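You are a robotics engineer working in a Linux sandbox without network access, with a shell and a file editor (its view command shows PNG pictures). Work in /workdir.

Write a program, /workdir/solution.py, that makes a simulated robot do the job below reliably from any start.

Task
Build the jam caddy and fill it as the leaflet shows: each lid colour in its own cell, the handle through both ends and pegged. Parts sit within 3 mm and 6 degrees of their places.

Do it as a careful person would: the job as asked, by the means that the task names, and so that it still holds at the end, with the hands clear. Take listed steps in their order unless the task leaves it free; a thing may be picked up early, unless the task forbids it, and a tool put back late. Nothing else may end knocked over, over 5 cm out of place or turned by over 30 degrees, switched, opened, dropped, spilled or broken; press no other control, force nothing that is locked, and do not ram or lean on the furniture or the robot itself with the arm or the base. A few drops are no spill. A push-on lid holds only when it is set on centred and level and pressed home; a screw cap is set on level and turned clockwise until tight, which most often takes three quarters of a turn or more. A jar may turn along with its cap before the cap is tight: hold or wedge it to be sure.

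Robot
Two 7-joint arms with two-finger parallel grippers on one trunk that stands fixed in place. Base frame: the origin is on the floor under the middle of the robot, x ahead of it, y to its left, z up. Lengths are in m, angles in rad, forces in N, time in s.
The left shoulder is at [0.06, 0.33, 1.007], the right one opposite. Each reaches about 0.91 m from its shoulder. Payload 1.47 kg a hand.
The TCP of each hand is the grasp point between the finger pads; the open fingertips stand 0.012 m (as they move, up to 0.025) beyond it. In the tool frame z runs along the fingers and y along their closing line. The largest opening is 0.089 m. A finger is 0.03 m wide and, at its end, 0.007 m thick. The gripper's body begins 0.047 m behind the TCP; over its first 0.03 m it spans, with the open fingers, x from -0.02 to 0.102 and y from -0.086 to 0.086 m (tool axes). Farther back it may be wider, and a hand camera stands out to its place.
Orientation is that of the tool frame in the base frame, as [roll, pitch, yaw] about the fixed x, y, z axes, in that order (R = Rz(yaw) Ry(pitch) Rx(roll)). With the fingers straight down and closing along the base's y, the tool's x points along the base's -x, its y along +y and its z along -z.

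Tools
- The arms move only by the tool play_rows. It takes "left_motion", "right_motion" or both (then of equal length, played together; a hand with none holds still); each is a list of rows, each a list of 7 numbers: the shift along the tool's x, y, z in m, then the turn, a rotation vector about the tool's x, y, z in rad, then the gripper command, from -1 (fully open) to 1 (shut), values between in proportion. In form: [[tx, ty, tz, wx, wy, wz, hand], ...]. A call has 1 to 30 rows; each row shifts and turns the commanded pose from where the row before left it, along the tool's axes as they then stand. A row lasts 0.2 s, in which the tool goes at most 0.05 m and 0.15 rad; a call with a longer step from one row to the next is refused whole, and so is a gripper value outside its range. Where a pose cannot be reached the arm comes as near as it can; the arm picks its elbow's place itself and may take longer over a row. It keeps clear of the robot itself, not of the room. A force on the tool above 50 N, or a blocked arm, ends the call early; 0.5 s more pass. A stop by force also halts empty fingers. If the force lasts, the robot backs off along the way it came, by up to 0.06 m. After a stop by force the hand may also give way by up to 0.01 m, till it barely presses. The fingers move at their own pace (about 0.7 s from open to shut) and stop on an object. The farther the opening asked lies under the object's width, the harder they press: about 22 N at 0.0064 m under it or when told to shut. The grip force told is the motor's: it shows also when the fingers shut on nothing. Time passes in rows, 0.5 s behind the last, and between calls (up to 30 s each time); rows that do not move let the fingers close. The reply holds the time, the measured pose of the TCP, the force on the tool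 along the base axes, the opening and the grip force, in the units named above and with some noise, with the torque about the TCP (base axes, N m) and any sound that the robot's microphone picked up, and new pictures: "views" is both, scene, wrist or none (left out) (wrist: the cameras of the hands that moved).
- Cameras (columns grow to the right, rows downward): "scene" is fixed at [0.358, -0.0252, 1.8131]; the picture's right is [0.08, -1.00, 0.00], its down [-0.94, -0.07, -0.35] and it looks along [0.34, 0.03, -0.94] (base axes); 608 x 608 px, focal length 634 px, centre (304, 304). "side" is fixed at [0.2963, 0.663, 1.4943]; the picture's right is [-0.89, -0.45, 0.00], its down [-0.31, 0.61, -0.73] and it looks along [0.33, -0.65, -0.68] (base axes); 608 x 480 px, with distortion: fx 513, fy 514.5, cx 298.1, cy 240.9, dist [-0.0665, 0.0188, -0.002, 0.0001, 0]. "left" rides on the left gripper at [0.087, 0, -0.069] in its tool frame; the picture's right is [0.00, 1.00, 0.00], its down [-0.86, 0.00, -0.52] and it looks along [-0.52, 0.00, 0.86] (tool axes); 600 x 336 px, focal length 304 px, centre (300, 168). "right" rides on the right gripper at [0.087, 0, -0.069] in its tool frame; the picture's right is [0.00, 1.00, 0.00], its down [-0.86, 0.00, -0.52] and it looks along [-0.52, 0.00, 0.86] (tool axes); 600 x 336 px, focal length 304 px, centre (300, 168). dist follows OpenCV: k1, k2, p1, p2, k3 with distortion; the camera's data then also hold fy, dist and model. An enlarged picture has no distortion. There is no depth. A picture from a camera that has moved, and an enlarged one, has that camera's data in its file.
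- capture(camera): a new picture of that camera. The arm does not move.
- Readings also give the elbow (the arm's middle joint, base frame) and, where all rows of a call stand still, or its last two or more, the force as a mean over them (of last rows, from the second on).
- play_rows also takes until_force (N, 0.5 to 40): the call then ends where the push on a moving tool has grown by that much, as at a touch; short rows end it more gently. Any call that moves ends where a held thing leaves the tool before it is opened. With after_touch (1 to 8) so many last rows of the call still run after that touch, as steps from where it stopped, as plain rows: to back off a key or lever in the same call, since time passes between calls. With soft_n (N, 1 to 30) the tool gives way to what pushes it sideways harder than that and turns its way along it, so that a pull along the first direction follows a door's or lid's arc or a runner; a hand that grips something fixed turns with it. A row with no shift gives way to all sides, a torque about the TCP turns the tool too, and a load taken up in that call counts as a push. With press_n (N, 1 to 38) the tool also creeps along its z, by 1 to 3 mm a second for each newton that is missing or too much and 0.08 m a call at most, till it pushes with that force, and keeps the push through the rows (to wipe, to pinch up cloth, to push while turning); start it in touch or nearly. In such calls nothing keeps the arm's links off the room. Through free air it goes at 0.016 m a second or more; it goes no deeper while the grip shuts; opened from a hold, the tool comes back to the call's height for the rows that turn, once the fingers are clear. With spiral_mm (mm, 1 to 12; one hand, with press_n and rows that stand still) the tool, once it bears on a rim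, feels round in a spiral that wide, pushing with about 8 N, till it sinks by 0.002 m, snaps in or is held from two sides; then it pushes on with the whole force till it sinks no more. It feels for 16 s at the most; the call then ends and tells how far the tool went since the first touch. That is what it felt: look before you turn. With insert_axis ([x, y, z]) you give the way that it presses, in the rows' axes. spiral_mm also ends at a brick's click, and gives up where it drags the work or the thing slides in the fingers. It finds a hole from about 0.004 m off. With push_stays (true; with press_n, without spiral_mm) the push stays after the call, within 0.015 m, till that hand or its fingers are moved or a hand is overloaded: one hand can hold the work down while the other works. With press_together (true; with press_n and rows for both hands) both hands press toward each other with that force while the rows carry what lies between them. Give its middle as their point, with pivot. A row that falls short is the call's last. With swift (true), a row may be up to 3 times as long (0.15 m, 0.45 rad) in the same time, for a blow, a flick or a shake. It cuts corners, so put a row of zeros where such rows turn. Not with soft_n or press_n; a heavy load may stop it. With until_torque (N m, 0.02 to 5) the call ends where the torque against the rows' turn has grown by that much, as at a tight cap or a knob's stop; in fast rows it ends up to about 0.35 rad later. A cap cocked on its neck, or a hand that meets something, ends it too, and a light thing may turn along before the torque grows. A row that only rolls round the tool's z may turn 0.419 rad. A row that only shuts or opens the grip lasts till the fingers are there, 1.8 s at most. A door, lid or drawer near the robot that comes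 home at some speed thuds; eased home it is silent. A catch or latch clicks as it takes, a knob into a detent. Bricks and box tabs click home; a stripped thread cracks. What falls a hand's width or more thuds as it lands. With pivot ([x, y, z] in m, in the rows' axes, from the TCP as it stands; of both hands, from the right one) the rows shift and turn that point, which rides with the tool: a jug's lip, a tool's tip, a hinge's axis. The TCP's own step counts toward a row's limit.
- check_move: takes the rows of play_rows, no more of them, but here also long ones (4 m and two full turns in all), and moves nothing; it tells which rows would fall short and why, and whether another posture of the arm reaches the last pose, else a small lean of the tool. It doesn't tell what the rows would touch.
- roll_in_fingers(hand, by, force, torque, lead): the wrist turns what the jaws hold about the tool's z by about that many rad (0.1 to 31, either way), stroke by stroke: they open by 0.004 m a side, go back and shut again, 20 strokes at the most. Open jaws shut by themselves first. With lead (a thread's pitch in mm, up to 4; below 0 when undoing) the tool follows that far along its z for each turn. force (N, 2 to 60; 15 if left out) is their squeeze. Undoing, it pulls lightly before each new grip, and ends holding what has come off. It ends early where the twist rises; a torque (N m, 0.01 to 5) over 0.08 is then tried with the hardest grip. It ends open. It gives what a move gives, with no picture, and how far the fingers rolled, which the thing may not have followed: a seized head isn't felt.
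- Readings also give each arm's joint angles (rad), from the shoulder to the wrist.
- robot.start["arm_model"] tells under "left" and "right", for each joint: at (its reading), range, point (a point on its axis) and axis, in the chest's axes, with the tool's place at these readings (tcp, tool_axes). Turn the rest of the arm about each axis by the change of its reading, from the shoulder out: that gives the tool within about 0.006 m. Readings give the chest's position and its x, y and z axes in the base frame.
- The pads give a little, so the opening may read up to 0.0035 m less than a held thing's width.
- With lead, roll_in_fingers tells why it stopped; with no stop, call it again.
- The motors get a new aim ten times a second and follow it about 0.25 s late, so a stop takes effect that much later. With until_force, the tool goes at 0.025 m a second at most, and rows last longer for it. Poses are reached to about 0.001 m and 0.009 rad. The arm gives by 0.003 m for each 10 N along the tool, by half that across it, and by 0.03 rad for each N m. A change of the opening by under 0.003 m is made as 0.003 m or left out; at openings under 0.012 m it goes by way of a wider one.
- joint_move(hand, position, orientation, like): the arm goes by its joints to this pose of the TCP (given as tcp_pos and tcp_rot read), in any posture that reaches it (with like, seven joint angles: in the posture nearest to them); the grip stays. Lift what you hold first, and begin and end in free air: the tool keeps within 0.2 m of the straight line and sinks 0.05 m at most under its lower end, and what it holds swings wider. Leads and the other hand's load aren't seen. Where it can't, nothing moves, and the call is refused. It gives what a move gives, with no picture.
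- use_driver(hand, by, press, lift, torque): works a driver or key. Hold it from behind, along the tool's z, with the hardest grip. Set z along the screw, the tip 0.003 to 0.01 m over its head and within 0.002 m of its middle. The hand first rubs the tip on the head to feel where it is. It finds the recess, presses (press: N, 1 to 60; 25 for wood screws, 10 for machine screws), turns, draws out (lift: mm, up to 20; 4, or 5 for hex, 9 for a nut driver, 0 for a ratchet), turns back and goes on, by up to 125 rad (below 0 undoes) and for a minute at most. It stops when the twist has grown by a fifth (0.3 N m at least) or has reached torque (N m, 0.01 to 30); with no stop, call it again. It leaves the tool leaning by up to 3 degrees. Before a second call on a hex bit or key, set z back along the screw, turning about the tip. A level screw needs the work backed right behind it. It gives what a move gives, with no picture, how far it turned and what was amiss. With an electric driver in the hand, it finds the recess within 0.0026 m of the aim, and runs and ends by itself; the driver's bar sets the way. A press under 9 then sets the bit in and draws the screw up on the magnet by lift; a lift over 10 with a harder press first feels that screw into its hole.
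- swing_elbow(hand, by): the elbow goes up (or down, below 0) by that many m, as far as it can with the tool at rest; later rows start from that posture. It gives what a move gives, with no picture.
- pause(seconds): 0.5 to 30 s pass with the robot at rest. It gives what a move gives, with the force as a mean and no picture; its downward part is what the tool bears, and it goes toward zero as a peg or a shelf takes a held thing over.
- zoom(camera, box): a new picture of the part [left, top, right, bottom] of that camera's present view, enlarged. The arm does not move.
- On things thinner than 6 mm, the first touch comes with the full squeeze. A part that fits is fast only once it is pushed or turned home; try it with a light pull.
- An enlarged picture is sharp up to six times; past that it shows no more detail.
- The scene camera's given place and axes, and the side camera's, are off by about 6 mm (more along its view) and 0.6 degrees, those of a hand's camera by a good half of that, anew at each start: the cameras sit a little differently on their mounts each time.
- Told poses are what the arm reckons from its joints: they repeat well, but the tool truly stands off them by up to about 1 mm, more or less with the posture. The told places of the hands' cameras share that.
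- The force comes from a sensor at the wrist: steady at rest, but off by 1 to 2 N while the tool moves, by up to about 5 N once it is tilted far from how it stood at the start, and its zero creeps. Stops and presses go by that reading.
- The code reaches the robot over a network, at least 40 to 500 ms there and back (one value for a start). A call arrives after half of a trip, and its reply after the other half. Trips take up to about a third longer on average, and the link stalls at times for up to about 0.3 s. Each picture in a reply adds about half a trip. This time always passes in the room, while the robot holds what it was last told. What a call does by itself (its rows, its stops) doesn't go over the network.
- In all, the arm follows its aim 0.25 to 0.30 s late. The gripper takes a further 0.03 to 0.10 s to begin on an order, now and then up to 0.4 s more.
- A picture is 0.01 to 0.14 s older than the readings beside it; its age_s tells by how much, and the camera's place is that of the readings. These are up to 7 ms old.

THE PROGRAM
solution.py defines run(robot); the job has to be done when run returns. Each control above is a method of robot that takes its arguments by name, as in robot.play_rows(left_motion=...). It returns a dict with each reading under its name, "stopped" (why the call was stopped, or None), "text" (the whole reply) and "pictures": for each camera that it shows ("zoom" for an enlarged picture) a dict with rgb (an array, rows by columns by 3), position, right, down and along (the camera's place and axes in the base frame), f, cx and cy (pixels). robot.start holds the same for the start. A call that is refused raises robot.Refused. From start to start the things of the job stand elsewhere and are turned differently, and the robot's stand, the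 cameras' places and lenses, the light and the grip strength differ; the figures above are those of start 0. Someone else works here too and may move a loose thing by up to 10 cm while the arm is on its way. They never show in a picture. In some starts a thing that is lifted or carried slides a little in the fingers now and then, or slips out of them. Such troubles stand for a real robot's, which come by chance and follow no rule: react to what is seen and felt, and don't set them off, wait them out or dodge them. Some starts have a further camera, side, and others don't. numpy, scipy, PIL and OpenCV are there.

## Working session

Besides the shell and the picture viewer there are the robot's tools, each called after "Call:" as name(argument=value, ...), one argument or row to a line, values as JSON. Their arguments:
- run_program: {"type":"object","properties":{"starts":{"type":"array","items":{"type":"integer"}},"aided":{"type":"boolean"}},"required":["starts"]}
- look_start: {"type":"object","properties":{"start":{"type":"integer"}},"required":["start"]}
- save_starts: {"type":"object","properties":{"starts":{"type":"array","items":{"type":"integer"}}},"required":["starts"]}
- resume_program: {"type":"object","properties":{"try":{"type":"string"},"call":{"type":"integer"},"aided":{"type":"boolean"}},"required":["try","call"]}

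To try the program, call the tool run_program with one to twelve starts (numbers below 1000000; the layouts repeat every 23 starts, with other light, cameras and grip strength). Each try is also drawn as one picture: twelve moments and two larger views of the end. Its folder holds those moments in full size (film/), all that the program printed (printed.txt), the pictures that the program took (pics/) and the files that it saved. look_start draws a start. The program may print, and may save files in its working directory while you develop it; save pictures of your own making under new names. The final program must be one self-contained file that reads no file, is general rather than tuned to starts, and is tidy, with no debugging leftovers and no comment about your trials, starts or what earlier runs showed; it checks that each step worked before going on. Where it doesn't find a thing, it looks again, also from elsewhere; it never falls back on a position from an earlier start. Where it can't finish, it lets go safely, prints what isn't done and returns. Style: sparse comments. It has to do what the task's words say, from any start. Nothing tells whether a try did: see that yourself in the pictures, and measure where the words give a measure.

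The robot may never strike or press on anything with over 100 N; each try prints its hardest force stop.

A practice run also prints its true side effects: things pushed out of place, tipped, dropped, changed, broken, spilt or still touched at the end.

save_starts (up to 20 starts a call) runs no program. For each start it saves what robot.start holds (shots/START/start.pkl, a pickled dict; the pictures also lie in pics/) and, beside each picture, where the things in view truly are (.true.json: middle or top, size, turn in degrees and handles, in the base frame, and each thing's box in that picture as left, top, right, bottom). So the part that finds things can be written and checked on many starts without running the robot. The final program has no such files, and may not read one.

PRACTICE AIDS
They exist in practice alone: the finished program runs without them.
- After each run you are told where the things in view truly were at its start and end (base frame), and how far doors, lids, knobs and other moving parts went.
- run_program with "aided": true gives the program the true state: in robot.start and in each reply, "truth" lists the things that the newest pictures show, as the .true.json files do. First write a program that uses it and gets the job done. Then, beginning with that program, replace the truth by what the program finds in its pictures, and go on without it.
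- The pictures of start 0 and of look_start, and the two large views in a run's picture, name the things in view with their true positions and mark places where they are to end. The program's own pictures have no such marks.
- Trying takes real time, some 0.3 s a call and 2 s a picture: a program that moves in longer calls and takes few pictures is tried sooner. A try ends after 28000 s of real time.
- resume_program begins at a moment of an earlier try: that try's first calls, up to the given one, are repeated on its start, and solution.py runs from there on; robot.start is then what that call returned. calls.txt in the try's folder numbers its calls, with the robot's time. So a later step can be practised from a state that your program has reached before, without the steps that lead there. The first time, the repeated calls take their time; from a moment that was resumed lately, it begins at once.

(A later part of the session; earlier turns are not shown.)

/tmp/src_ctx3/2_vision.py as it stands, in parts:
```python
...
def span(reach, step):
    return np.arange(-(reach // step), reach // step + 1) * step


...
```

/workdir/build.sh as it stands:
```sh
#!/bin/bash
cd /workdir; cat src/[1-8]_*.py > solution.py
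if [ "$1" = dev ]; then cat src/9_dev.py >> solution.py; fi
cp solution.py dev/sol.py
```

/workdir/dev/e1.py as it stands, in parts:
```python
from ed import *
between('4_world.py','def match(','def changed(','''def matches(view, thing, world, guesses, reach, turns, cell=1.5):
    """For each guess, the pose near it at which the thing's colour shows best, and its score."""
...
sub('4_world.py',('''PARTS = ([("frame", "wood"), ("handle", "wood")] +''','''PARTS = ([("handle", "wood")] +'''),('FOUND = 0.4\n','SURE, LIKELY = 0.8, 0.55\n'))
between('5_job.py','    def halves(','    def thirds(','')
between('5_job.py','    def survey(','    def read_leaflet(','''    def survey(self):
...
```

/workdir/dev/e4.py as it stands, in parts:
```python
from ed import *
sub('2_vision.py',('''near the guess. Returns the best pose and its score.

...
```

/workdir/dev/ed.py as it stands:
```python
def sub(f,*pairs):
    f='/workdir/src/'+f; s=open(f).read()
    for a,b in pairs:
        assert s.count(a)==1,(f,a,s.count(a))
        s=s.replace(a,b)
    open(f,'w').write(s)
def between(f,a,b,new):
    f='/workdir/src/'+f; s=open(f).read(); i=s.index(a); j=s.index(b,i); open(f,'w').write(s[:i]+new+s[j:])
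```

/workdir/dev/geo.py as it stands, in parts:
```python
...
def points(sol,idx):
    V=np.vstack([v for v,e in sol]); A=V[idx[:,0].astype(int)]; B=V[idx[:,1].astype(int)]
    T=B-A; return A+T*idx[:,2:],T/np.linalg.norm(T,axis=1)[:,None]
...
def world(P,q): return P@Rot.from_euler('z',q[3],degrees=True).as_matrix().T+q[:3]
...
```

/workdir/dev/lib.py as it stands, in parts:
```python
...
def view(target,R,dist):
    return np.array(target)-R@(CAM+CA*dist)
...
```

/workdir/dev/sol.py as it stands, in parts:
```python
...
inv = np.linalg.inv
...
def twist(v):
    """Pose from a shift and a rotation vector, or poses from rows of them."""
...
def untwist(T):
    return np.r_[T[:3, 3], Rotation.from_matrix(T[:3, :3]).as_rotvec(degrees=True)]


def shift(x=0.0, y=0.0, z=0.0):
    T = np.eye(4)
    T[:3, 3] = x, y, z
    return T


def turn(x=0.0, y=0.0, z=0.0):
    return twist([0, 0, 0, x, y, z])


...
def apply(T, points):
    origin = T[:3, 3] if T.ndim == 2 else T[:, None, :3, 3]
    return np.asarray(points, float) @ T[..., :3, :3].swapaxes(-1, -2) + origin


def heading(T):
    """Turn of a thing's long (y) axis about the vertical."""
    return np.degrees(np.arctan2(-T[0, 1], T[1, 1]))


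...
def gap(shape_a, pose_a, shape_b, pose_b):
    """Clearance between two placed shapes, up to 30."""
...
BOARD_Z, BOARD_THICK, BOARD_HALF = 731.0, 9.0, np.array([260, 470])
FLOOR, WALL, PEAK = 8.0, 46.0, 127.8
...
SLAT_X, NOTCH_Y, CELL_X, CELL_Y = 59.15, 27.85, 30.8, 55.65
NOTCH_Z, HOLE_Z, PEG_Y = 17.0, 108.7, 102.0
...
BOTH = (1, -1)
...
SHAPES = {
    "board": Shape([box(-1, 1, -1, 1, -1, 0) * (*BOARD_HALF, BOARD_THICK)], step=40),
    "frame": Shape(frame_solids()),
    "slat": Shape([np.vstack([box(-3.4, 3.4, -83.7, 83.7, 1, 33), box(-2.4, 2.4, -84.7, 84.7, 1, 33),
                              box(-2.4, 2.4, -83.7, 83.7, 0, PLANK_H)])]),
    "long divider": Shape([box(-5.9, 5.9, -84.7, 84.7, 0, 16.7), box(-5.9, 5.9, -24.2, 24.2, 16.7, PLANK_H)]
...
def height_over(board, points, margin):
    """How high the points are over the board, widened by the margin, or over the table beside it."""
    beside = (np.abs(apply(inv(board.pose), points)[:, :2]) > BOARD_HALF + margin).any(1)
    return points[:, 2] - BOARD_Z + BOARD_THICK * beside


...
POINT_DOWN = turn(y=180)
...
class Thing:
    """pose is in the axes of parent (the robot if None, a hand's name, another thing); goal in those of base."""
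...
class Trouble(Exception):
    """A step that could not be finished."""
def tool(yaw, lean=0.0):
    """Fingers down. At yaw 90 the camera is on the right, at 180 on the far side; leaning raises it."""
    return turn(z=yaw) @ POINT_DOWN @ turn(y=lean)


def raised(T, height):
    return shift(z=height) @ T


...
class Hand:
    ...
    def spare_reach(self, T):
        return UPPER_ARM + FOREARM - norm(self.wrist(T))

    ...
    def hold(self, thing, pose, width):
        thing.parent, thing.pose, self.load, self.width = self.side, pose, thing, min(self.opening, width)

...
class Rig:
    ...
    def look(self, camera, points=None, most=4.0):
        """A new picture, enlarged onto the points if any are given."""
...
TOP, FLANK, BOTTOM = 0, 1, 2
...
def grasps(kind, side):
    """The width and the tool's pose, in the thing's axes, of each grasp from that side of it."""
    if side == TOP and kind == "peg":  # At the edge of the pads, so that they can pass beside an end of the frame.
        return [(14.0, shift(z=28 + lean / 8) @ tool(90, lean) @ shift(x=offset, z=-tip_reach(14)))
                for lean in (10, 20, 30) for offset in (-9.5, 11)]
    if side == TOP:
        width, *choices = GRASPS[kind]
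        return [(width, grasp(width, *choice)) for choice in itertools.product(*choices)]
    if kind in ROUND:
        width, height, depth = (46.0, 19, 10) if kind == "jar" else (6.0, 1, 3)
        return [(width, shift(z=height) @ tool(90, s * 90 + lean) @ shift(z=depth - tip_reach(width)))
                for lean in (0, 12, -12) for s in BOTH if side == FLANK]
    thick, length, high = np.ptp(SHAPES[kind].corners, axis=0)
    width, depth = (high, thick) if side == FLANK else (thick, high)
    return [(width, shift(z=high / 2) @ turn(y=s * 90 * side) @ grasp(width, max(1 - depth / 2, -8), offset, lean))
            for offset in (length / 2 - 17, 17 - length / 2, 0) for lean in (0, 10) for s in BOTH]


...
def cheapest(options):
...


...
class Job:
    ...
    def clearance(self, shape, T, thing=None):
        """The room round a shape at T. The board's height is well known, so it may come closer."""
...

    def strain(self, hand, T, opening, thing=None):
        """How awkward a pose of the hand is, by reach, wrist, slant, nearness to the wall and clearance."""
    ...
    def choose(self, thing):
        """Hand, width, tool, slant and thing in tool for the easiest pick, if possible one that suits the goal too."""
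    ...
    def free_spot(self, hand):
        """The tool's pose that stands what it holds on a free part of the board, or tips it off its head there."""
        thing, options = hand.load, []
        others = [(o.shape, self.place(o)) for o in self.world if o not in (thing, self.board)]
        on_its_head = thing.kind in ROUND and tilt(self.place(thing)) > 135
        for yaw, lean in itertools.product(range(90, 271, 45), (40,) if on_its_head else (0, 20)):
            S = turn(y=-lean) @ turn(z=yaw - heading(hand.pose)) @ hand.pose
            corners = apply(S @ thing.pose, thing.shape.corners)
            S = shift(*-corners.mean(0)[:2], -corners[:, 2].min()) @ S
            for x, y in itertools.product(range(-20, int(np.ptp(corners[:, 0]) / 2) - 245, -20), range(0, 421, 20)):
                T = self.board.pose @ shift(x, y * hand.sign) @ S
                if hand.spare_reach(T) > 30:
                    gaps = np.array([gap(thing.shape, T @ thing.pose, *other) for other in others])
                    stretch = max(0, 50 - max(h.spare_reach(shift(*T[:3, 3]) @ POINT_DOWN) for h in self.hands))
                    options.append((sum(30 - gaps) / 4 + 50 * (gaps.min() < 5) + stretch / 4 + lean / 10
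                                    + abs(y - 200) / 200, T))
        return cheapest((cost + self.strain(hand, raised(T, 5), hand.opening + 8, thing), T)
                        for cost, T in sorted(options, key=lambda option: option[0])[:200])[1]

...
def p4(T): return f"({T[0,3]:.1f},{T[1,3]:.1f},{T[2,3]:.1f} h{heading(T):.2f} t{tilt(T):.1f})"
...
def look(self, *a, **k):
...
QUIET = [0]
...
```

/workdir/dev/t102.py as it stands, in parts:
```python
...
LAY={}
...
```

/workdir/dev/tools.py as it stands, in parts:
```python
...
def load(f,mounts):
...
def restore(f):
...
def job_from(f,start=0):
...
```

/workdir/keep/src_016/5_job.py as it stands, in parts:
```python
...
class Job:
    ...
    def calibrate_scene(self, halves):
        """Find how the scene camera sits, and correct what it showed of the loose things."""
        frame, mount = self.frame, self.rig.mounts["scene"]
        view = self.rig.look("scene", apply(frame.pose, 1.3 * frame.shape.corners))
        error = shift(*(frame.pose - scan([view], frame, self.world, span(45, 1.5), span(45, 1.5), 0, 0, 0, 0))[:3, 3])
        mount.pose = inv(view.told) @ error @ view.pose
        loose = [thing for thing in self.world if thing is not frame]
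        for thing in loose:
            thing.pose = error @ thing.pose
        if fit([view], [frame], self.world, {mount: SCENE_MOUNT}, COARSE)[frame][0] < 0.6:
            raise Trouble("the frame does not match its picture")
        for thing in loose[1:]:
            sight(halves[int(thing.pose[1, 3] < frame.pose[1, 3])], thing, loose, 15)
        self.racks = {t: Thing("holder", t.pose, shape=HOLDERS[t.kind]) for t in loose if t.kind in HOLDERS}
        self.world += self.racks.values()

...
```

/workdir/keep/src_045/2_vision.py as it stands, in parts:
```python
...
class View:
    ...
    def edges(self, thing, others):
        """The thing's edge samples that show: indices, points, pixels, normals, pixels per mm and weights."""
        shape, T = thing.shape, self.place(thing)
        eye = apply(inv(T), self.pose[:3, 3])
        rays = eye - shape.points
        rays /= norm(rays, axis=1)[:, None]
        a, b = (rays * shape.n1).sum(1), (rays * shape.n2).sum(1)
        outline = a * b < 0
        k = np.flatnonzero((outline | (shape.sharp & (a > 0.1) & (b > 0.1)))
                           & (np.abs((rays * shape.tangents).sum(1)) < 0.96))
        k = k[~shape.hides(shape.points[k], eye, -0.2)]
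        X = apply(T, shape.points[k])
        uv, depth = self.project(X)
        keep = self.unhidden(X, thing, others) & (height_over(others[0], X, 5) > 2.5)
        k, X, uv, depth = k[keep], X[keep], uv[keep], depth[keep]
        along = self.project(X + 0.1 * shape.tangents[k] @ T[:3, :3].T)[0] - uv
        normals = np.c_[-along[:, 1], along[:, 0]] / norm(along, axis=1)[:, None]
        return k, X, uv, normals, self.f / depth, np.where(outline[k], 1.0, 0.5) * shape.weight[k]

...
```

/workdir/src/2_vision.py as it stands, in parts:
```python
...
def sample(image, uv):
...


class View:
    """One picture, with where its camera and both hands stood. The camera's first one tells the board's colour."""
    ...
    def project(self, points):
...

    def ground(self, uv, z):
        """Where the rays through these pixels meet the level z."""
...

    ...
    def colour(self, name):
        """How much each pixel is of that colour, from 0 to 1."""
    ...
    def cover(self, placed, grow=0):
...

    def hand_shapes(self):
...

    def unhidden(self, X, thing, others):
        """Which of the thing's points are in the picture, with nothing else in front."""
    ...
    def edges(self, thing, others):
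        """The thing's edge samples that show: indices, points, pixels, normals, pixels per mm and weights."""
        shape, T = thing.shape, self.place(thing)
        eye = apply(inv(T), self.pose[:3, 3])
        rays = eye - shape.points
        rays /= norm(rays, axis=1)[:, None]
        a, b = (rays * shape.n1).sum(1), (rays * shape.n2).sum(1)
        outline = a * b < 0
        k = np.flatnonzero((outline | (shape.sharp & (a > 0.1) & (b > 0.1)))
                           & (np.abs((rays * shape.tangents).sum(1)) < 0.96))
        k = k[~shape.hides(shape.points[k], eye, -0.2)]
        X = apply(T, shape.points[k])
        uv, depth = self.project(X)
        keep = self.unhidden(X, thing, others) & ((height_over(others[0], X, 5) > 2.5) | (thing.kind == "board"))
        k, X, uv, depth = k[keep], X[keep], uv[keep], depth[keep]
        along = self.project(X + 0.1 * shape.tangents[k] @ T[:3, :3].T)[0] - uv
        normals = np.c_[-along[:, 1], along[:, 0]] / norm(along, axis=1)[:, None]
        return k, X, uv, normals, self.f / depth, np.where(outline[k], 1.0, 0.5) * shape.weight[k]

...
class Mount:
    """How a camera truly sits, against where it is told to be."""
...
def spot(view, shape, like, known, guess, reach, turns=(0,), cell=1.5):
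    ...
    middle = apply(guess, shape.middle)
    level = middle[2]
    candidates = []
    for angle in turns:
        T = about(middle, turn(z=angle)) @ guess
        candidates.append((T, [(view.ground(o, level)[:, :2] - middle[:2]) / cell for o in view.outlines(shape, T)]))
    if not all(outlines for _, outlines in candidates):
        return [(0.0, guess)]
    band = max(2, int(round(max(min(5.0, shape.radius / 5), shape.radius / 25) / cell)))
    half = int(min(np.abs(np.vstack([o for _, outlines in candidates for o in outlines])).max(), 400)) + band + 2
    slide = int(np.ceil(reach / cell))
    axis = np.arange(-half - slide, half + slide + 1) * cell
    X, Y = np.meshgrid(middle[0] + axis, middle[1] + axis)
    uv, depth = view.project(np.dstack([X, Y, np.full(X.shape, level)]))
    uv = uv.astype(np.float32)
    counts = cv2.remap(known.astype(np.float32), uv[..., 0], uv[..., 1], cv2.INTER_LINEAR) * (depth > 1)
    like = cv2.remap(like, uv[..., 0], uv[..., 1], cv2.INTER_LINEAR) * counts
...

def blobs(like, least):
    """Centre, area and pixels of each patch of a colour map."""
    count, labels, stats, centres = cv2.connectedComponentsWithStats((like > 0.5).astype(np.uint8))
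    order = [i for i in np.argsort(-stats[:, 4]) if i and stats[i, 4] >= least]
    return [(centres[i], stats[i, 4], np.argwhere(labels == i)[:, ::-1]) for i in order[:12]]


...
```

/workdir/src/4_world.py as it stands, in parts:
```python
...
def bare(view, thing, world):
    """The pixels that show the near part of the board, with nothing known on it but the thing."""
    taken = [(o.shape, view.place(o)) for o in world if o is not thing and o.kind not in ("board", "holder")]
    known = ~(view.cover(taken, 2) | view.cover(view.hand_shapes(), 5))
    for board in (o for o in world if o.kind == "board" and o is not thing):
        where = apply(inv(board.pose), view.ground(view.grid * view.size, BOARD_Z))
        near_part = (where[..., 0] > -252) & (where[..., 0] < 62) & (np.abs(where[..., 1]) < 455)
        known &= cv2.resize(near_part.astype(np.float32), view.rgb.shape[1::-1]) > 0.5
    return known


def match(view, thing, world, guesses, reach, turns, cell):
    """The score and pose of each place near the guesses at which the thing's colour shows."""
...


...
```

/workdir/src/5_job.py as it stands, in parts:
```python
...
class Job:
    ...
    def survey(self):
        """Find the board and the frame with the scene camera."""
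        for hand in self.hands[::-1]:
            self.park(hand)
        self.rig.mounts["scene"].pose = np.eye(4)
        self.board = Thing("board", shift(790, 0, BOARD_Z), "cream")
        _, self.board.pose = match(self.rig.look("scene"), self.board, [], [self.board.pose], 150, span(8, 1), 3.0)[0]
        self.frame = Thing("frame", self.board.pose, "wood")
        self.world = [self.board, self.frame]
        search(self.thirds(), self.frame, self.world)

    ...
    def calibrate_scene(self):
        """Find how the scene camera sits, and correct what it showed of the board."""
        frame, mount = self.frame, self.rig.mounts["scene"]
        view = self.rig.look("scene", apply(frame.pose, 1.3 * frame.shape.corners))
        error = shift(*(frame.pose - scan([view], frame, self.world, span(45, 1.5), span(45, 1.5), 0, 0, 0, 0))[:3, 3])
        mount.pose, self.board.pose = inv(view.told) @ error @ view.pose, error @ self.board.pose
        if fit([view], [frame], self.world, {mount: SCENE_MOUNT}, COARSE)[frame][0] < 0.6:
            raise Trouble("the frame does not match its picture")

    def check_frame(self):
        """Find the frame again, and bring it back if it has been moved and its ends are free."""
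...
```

View /tmp/v.png

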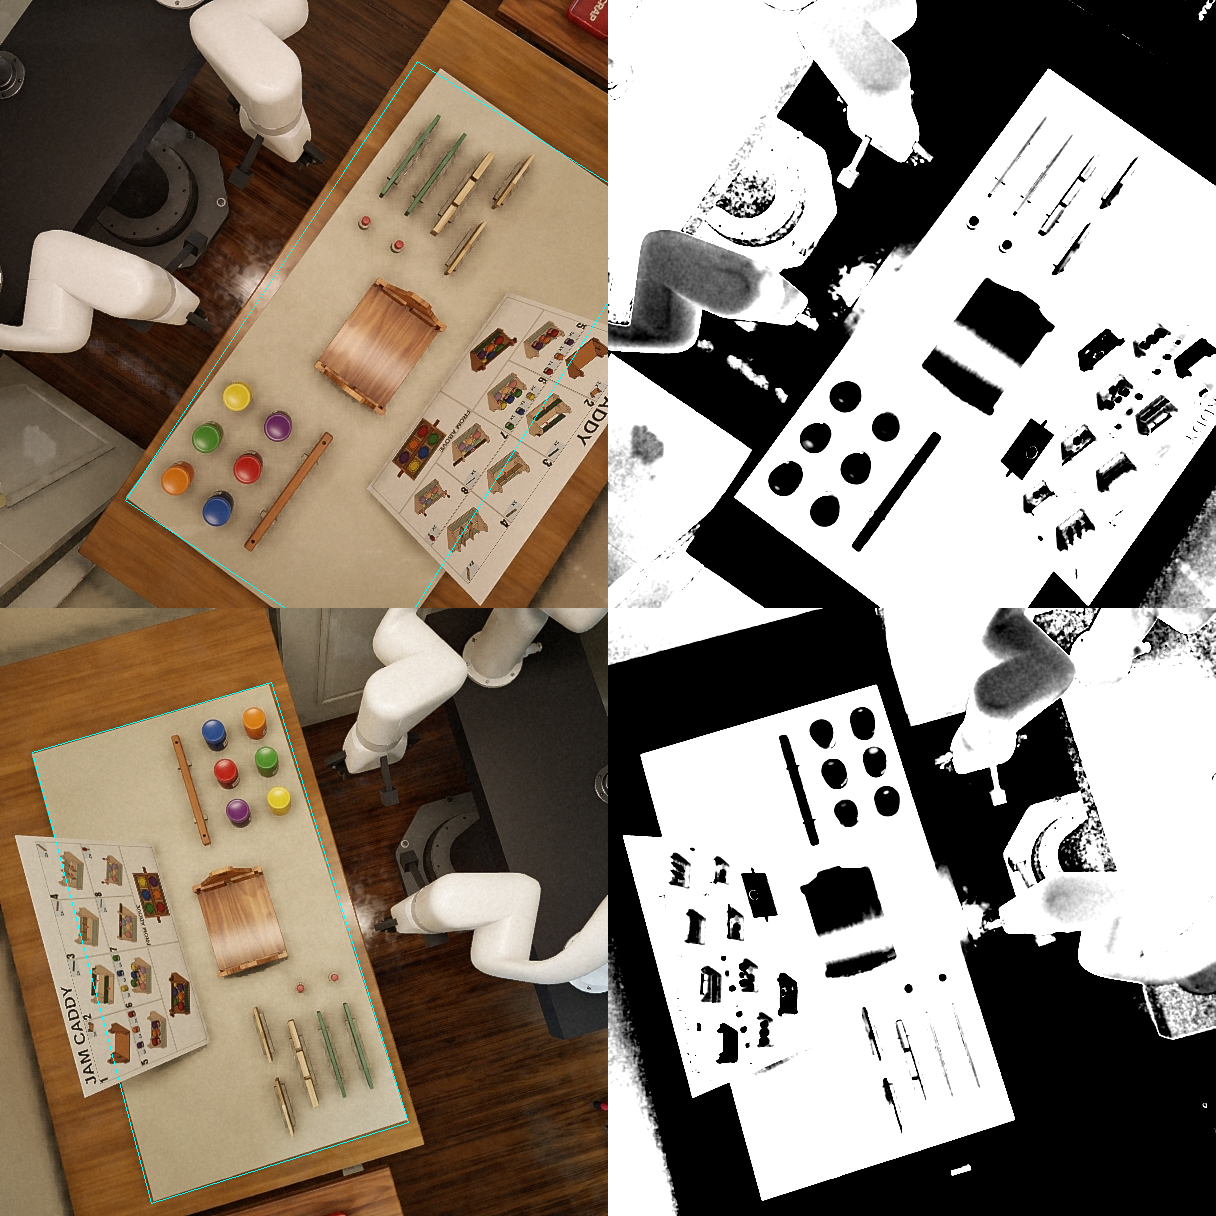

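```bash
cd /workdir/dev && python - <<'E'
from ed import *
sub('2_vision.py',("""        keep = self.unhidden(X, thing, others) & ((height_over(others[0], X, 5) > 2.5) | (thing.kind == "board"))
""","""        keep = self.unhidden(X, thing, others) & (height_over(others[0], X, 5) > 2.5)
"""),
("max(min(5.0, shape.radius / 5), shape.radius / 25) / cell","min(5.0, shape.radius / 5) / cell"),
('''def blobs(like, least):''','''def find_board(view):
    """The board's pose: where its outline has cream just inside it and none just outside."""
    pose, rim = shift(790, 0, BOARD_Z), SHAPES["board"].points[SHAPES["board"].points[:, 2] == 0]
    for reach, step, angle in ((150, 10, 8), (15, 3, 2), (4, 1, 0.5)):
        moves = itertools.product(span(reach, step), span(reach, step), span(angle, angle / 8))
        poses = pose @ twist([(x, y, 0, 0, 0, yaw) for x, y, yaw in moves])
        inner, outer = (view.project(apply(poses, rim * np.r_[1 - s * (step + 1) / BOARD_HALF, 1]))[0] for s in BOTH)
        pose = poses[(sample(view.colour("cream"), inner) - sample(view.colour("cream"), outer)).sum(1).argmax()]
    return pose


def blobs(like, least):'''))
sub('4_world.py',
("""    known = ~(view.cover(taken, 2) | view.cover(view.hand_shapes(), 5))
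    for board in (o for o in world if o.kind == "board" and o is not thing):
        where = apply(inv(board.pose), view.ground(view.grid * view.size, BOARD_Z))
        near_part = (where[..., 0] > -252) & (where[..., 0] < 62) & (np.abs(where[..., 1]) < 455)
        known &= cv2.resize(near_part.astype(np.float32), view.rgb.shape[1::-1]) > 0.5
    return known
""","""    where = apply(inv(world[0].pose), view.ground(view.grid * view.size, BOARD_Z))
    near_part = (where[..., 0] > -252) & (where[..., 0] < 62) & (np.abs(where[..., 1]) < 455)
    near_part = cv2.resize(near_part.astype(np.float32), view.rgb.shape[1::-1]) > 0.5
    return near_part & ~(view.cover(taken, 2) | view.cover(view.hand_shapes(), 5))
"""))
sub('5_job.py',
("""        self.board = Thing("board", shift(790, 0, BOARD_Z), "cream")
        _, self.board.pose = match(self.rig.look("scene"), self.board, [], [self.board.pose], 150, span(8, 1), 3.0)[0]
""","""        self.board = Thing("board", find_board(self.rig.look("scene")))
"""),
("""        mount.pose, self.board.pose = inv(view.told) @ error @ view.pose, error @ self.board.pose
""","""        mount.pose = inv(view.told) @ error @ view.pose
"""),
("""            raise Trouble("the frame does not match its picture")
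""","""            raise Trouble("the frame does not match its picture")
        self.board.pose = find_board(self.rig.look("scene"))
"""),
("and correct what it showed of the board.","and then the board once more."))
E
cd .. && ./build.sh dev && cd dev && cat > t104.py <<'E'
from t102 import *
def one(d):
    n=int(d.split('start')[1])
    try:
        f=sorted(glob.glob(f'{d}/pics/*_scene.png'))[1]
        V,U,W,_,_=restore(f'{d}/search_handle.pkl')
        p=json.load(open(f[:-4]+'.json')); p['rgb']=cv2.imread(f)[...,::-1].copy()
    except Exception: return None
    if n%23 not in LAY: return None
    t0=time.time(); a=find_board(View('scene',p,V[0].mount,{})); b=find_board(View('scene',p,Mount(),{}))
    f=lambda P:untwist(inv(LAY[n%23])@P)[[0,1,5]]
    return d[14:],f(a),f(b),f(W[0].pose),(time.time()-t0)/2
D=[d for d in sorted(glob.glob('/workdir/runs/0[2-4]*_*')) if os.path.exists(d+'/search_handle.pkl')]
with Pool(2) as P: R=[r for r in P.imap(one,D) if r]
print(len(R),np.mean([r[4] for r in R]))
for k in (1,2,3):
    A=np.array([r[k] for r in R]); print(A.mean(0),A.std(0),abs(A).max(0))
for r in R:
    if abs(r[1][:2]).max()>4.5 or abs(r[1][2])>1.2 or '1000' in r[0]: print(*r)
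E
OMP_NUM_THREADS=1 timeout 560 python t104.py
```

```text
30 0.17206268310546874
[-0.24  0.89  0.05] [0.68 0.96 0.38] [2.17 3.5  1.37]
[-0.43 -1.9   0.  ] [ 6.69 12.18  0.42] [15.57 26.41  1.  ]
[0.34 0.06 0.07] [4.54 3.07 0.77] [18.21  8.07  3.  ]
042_start192 [ 0.08  0.01 -1.37] [ 8.44  5.52 -0.56] [ 3.92  0.98 -1.  ] 0.17703211307525635
046_start1000 [-0.05  0.12 -0.19] [ 1.45 16.1   0.37] [-18.21   6.96   3.  ] 0.1649794578552246
```

```bash
cd /workdir/dev && grep -n "sight.* \(slat\|short divider\|long divider\|handle\) r30" ../runs/046_start1008/log.txt | cut -c1-100; python - <<'E'
from ed import *
between('5_job.py','            S = shift(*-corners.mean(0)[:2], -corners[:, 2].min()) @ S\n','        return cheapest((cost + self.strain(hand, raised(T, 5)','''            S = shift(*-corners.mean(0)[:2], -corners[:, 2].min()) @ S
            extent = np.abs(corners - corners.mean(0))[:, :2].max(0)
            for x, y in itertools.product(range(-200, 21, 20), range(-40, 421, 20)):
                T, margin = self.board.pose @ shift(x, y * hand.sign) @ S, min(BOARD_HALF - np.abs((x, y)) - extent)
                if hand.spare_reach(T) > 30 and margin > 25:
                    gaps = np.array([gap(thing.shape, T @ thing.pose, *other) for other in others])
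                    stretch = max(0, 50 - max(h.spare_reach(shift(*T[:3, 3]) @ POINT_DOWN) for h in self.hands))
                    options.append((sum(30 - gaps) / 4 + 50 * (gaps.min() < 5) + max(0, 80 - margin) / 4 + stretch / 4
                                    + lean / 10 + abs(y - 200) / 200, T))
''')
sub('5_job.py',("for lean in (0, 10) for s in BOTH]","for lean in (0, 10, 25) for s in BOTH]"))
E
cd .. && ./build.sh dev && cd dev && cat > t105.py <<'E'
from tools import *
import sol,glob; sol.QUIET[0]=9; sol.log=lambda *a:None
from multiprocessing import Pool
def setup(run,n,name):
    fs=sorted(glob.glob(f'/workdir/runs/{run}/sight*.pkl'))
    for f in fs:
        d=pickle.load(open(f,'rb'))
        if d['world'][d['used'][0]][0]==name and len(d['world'])>15: break
    job,V,U,W=job_from(f,n); t=U[0]
    t.base=job.frame; t.home=t.pose[:3,3]; t.goal={'slat':shift(SLAT_X,0,FLOOR),'long divider':shift(z=FLOOR),'short divider':shift(0,-NOTCH_Y,FLOOR)@turn(z=90),'handle':shift(z=HOLE_Z-8),'jar':shift(-CELL_X,-CELL_Y,FLOOR)}[name]
    return job,t
def one(a):
    run,n,name,side,off=a
    job,t=setup(run,n,name); hand=job.rig.hands[side]
    G=grasps(name,FLANK); w,H=G[off*len(G)//3]
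    hand.pose=hand.aim=shift(620,200*hand.sign,930)@tool(180); hand.opening=w; hand.hold(t,inv(H),w)
    t0=time.time(); T=job.free_spot(hand); t1=time.time()
    t.parent=None; t.pose=T@inv(H); hand.load=None
    mid=apply(inv(job.board.pose)@t.pose,t.shape.middle)
    c=job.choose(t)
    return f'{run[4:]} {name} {side} o{off} spot {mid[:2].round()} h{heading(t.pose):.0f} gap {job.clearance(t.shape,raised(t.pose,30),t):.0f} {t1-t0:.0f}s pick '+(f'{c[0].side} {sol.p4(c[2])} y{inv(c[4])[1,3]:.0f}' if c else 'NONE')+f' {time.time()-t1:.0f}s'
if __name__=='__main__':
  A=[(r,n,k,s,o) for r,n in (('046_start1000',1000),('046_start1008',1008)) for k in ('slat','short divider') for s in ('left','right') for o in (0,2)]+[('044_start219',1008,'handle','right',2),('044_start219',1008,'jar','right',0),('044_start219',1008,'jar','left',0),('044_start219',1008,'long divider','left',2)]
  with Pool(2) as P:
    for s in P.imap(one,A): print(s,flush=True)
E
OMP_NUM_THREADS=1 timeout 560 python t105.py
```

```text
74: sight23 slat r30 True 0.90 0.97 (595.3,340.3,731.2 h-0.78 t0.0) moved 2.7
113: sight34 slat r30 True 0.69 0.98 (649.3,339.9,731.1 h-0.99 t0.0) moved 1.6
154: sight45 long divider r30 True 0.90 0.85 (707.8,338.9,730.6 h-1.15 t0.0) moved 2.0
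204: sight59 short divider r30 True 0.90 0.95 (765.3,262.6,731.0 h-1.07 t0.0) moved 1.4
253: sight70 short divider r30 True 0.97 0.98 (767.6,407.9,730.9 h-0.72 t0.0) moved 1.7
start1000 slat left o0 spot [  0. 100.] h91 gap 6 4s pick left (693.6,79.3,756.0 h-179.00 t180.0) y68 0s
start1000 slat left o2 spot [-60. -40.] h1 gap 30 4s pick right (699.0,-128.3,761.5 h-89.00 t165.0) y68 1s
start1000 slat right o0 spot [-60. -60.] h-179 gap 30 3s pick right (705.2,-148.2,756.0 h-89.00 t180.0) y68 0s
start1000 slat right o2 spot [ -80. -140.] h91 gap 21 3s pick right (685.5,-160.9,756.0 h-179.00 t180.0) y-0 0s
start1000 short divider left o0 spot [-22.  98.] h46 gap 30 3s pick left (709.4,107.2,758.4 h136.00 t170.0) y42 0s
start1000 short divider left o2 spot [-57. 160.] h-179 gap 19 3s pick left (703.6,102.0,756.0 h91.00 t180.0) y-38 1s
start1000 short divider right o0 spot [ -20. -123.] h91 gap 30 4s pick right (707.7,-143.2,756.0 h-179.00 t180.0) y38 0s
start1000 short divider right o2 spot [ -58. -122.] h136 gap 25 4s pick right (681.0,-169.4,756.0 h-134.00 t180.0) y38 0s
start1008 slat left o0 spot [-20. 120.] h89 gap 15 4s pick left (714.9,156.0,756.0 h179.00 t180.0) y68 0s
start1008 slat left o2 spot [-80. 120.] h89 gap 15 3s pick left (722.6,155.8,756.0 h179.00 t180.0) y-0 0s
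start1008 slat right o0 spot [ -40. -120.] h134 gap 12 3s pick right (709.7,-131.8,756.0 h-136.00 t180.0) y68 0s
start1008 slat right o2 spot [ -80. -140.] h89 gap 23 3s pick right (774.2,-105.1,806.3 h179.00 t160.0) y-68 0s
start1008 short divider left o0 spot [-40. 137.] h89 gap 30 3s pick left (725.4,173.1,756.0 h179.00 t180.0) y38 0s
start1008 short divider left o2 spot [-83. 160.] h-1 gap 18 3s pick left (719.9,158.4,756.0 h-91.00 t180.0) y38 0s
start1008 short divider right o0 spot [ -58. -142.] h134 gap 10 3s pick right (759.6,-87.4,760.3 h-136.00 t155.0) y-27 1s
start1008 short divider right o2 spot [ -80. -143.] h89 gap 25 3s pick right (745.7,-107.3,786.0 h179.00 t160.0) y-38 0s
start219 handle right o2 spot [ -80. -160.] h133 gap 30 3s pick right (635.9,-250.7,756.9 h-137.00 t180.0) y102 0s
start219 jar right o0 spot [-120. -207.] h-137 gap 30 5s pick right (671.8,-236.6,766.2 h-92.00 t165.0) y13 2s
start219 jar left o0 spot [-167.  400.] h133 gap 30 4s pick left (633.3,381.9,766.6 h178.00 t180.0) y13 2s
start219 long divider left o2 spot [-120.  404.] h88 gap 30 3s pick left (609.1,386.9,760.9 h178.00 t135.0) y78 0s
```

```bash
cd /workdir && ls && cat dev/options.json; ls dev | head -100; wc -l src/*; cat build.sh
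```

```text
__pycache__
build.sh
dev
fit001.pkl
keep
pics
runs
shots
solution.py
src
start0
{"skip":[5,6,7,8,9,10,11,12,13],"stop":1}
__pycache__
cases.pkl
cases.py
cases2.pkl
cases2.py
ctl.py
cv.py
drops.023.json
drops.044.json
drops.old.json
e1.py
e2.py
e3.py
e4.py
e5.py
ed.py
ez.py
fit001.pkl
fit002.pkl
fit003.pkl
fit004.pkl
fit005.pkl
fit006.pkl
fit007.pkl
fit008.pkl
fit009.pkl
fit010.pkl
fit011.pkl
fitframe.py
geo.py
ik.py
kin.py
lg.sh
lib.py
lp.sh
mkdrops.py
mos.py
options.json
options_pegs.json.off
park.py
pegv.py
rec98.pkl
resume.json
show.py
sim.py
sol.py
sv.sh
sw.py
t1.py
t100.py
t101.py
t102.py
t103.py
t104.py
t105.py
t2.py
t20.py
t21.py
t22.py
t23.py
t24.py
t25.py
t3.py
t30.py
t31.py
t32.py
t4.py
t40.py
t41.py
t42.py
t43.py
t44.py
t45.py
t46.py
t47.py
t5.py
t50.py
t51.py
t52.py
t53.py
t54.py
t6.py
t60.py
t61.py
t62.py
t63.py
t64.py
t65.py
t66.py
t67.py
t68.py
t69.py
t7.py
t70.py
t71.py
t72.py
t73.py
t74.py
t75.py
t76.py
   275 src/1_geometry.py
   358 src/2_vision.py
   209 src/3_arm.py
   229 src/4_world.py
   951 src/5_job.py
   322 src/9_dev.py
  2344 total
#!/bin/bash
cd /workdir; cat src/[1-8]_*.py > solution.py
if [ "$1" = dev ]; then cat src/9_dev.py >> solution.py; fi
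cp solution.py dev/sol.py
```

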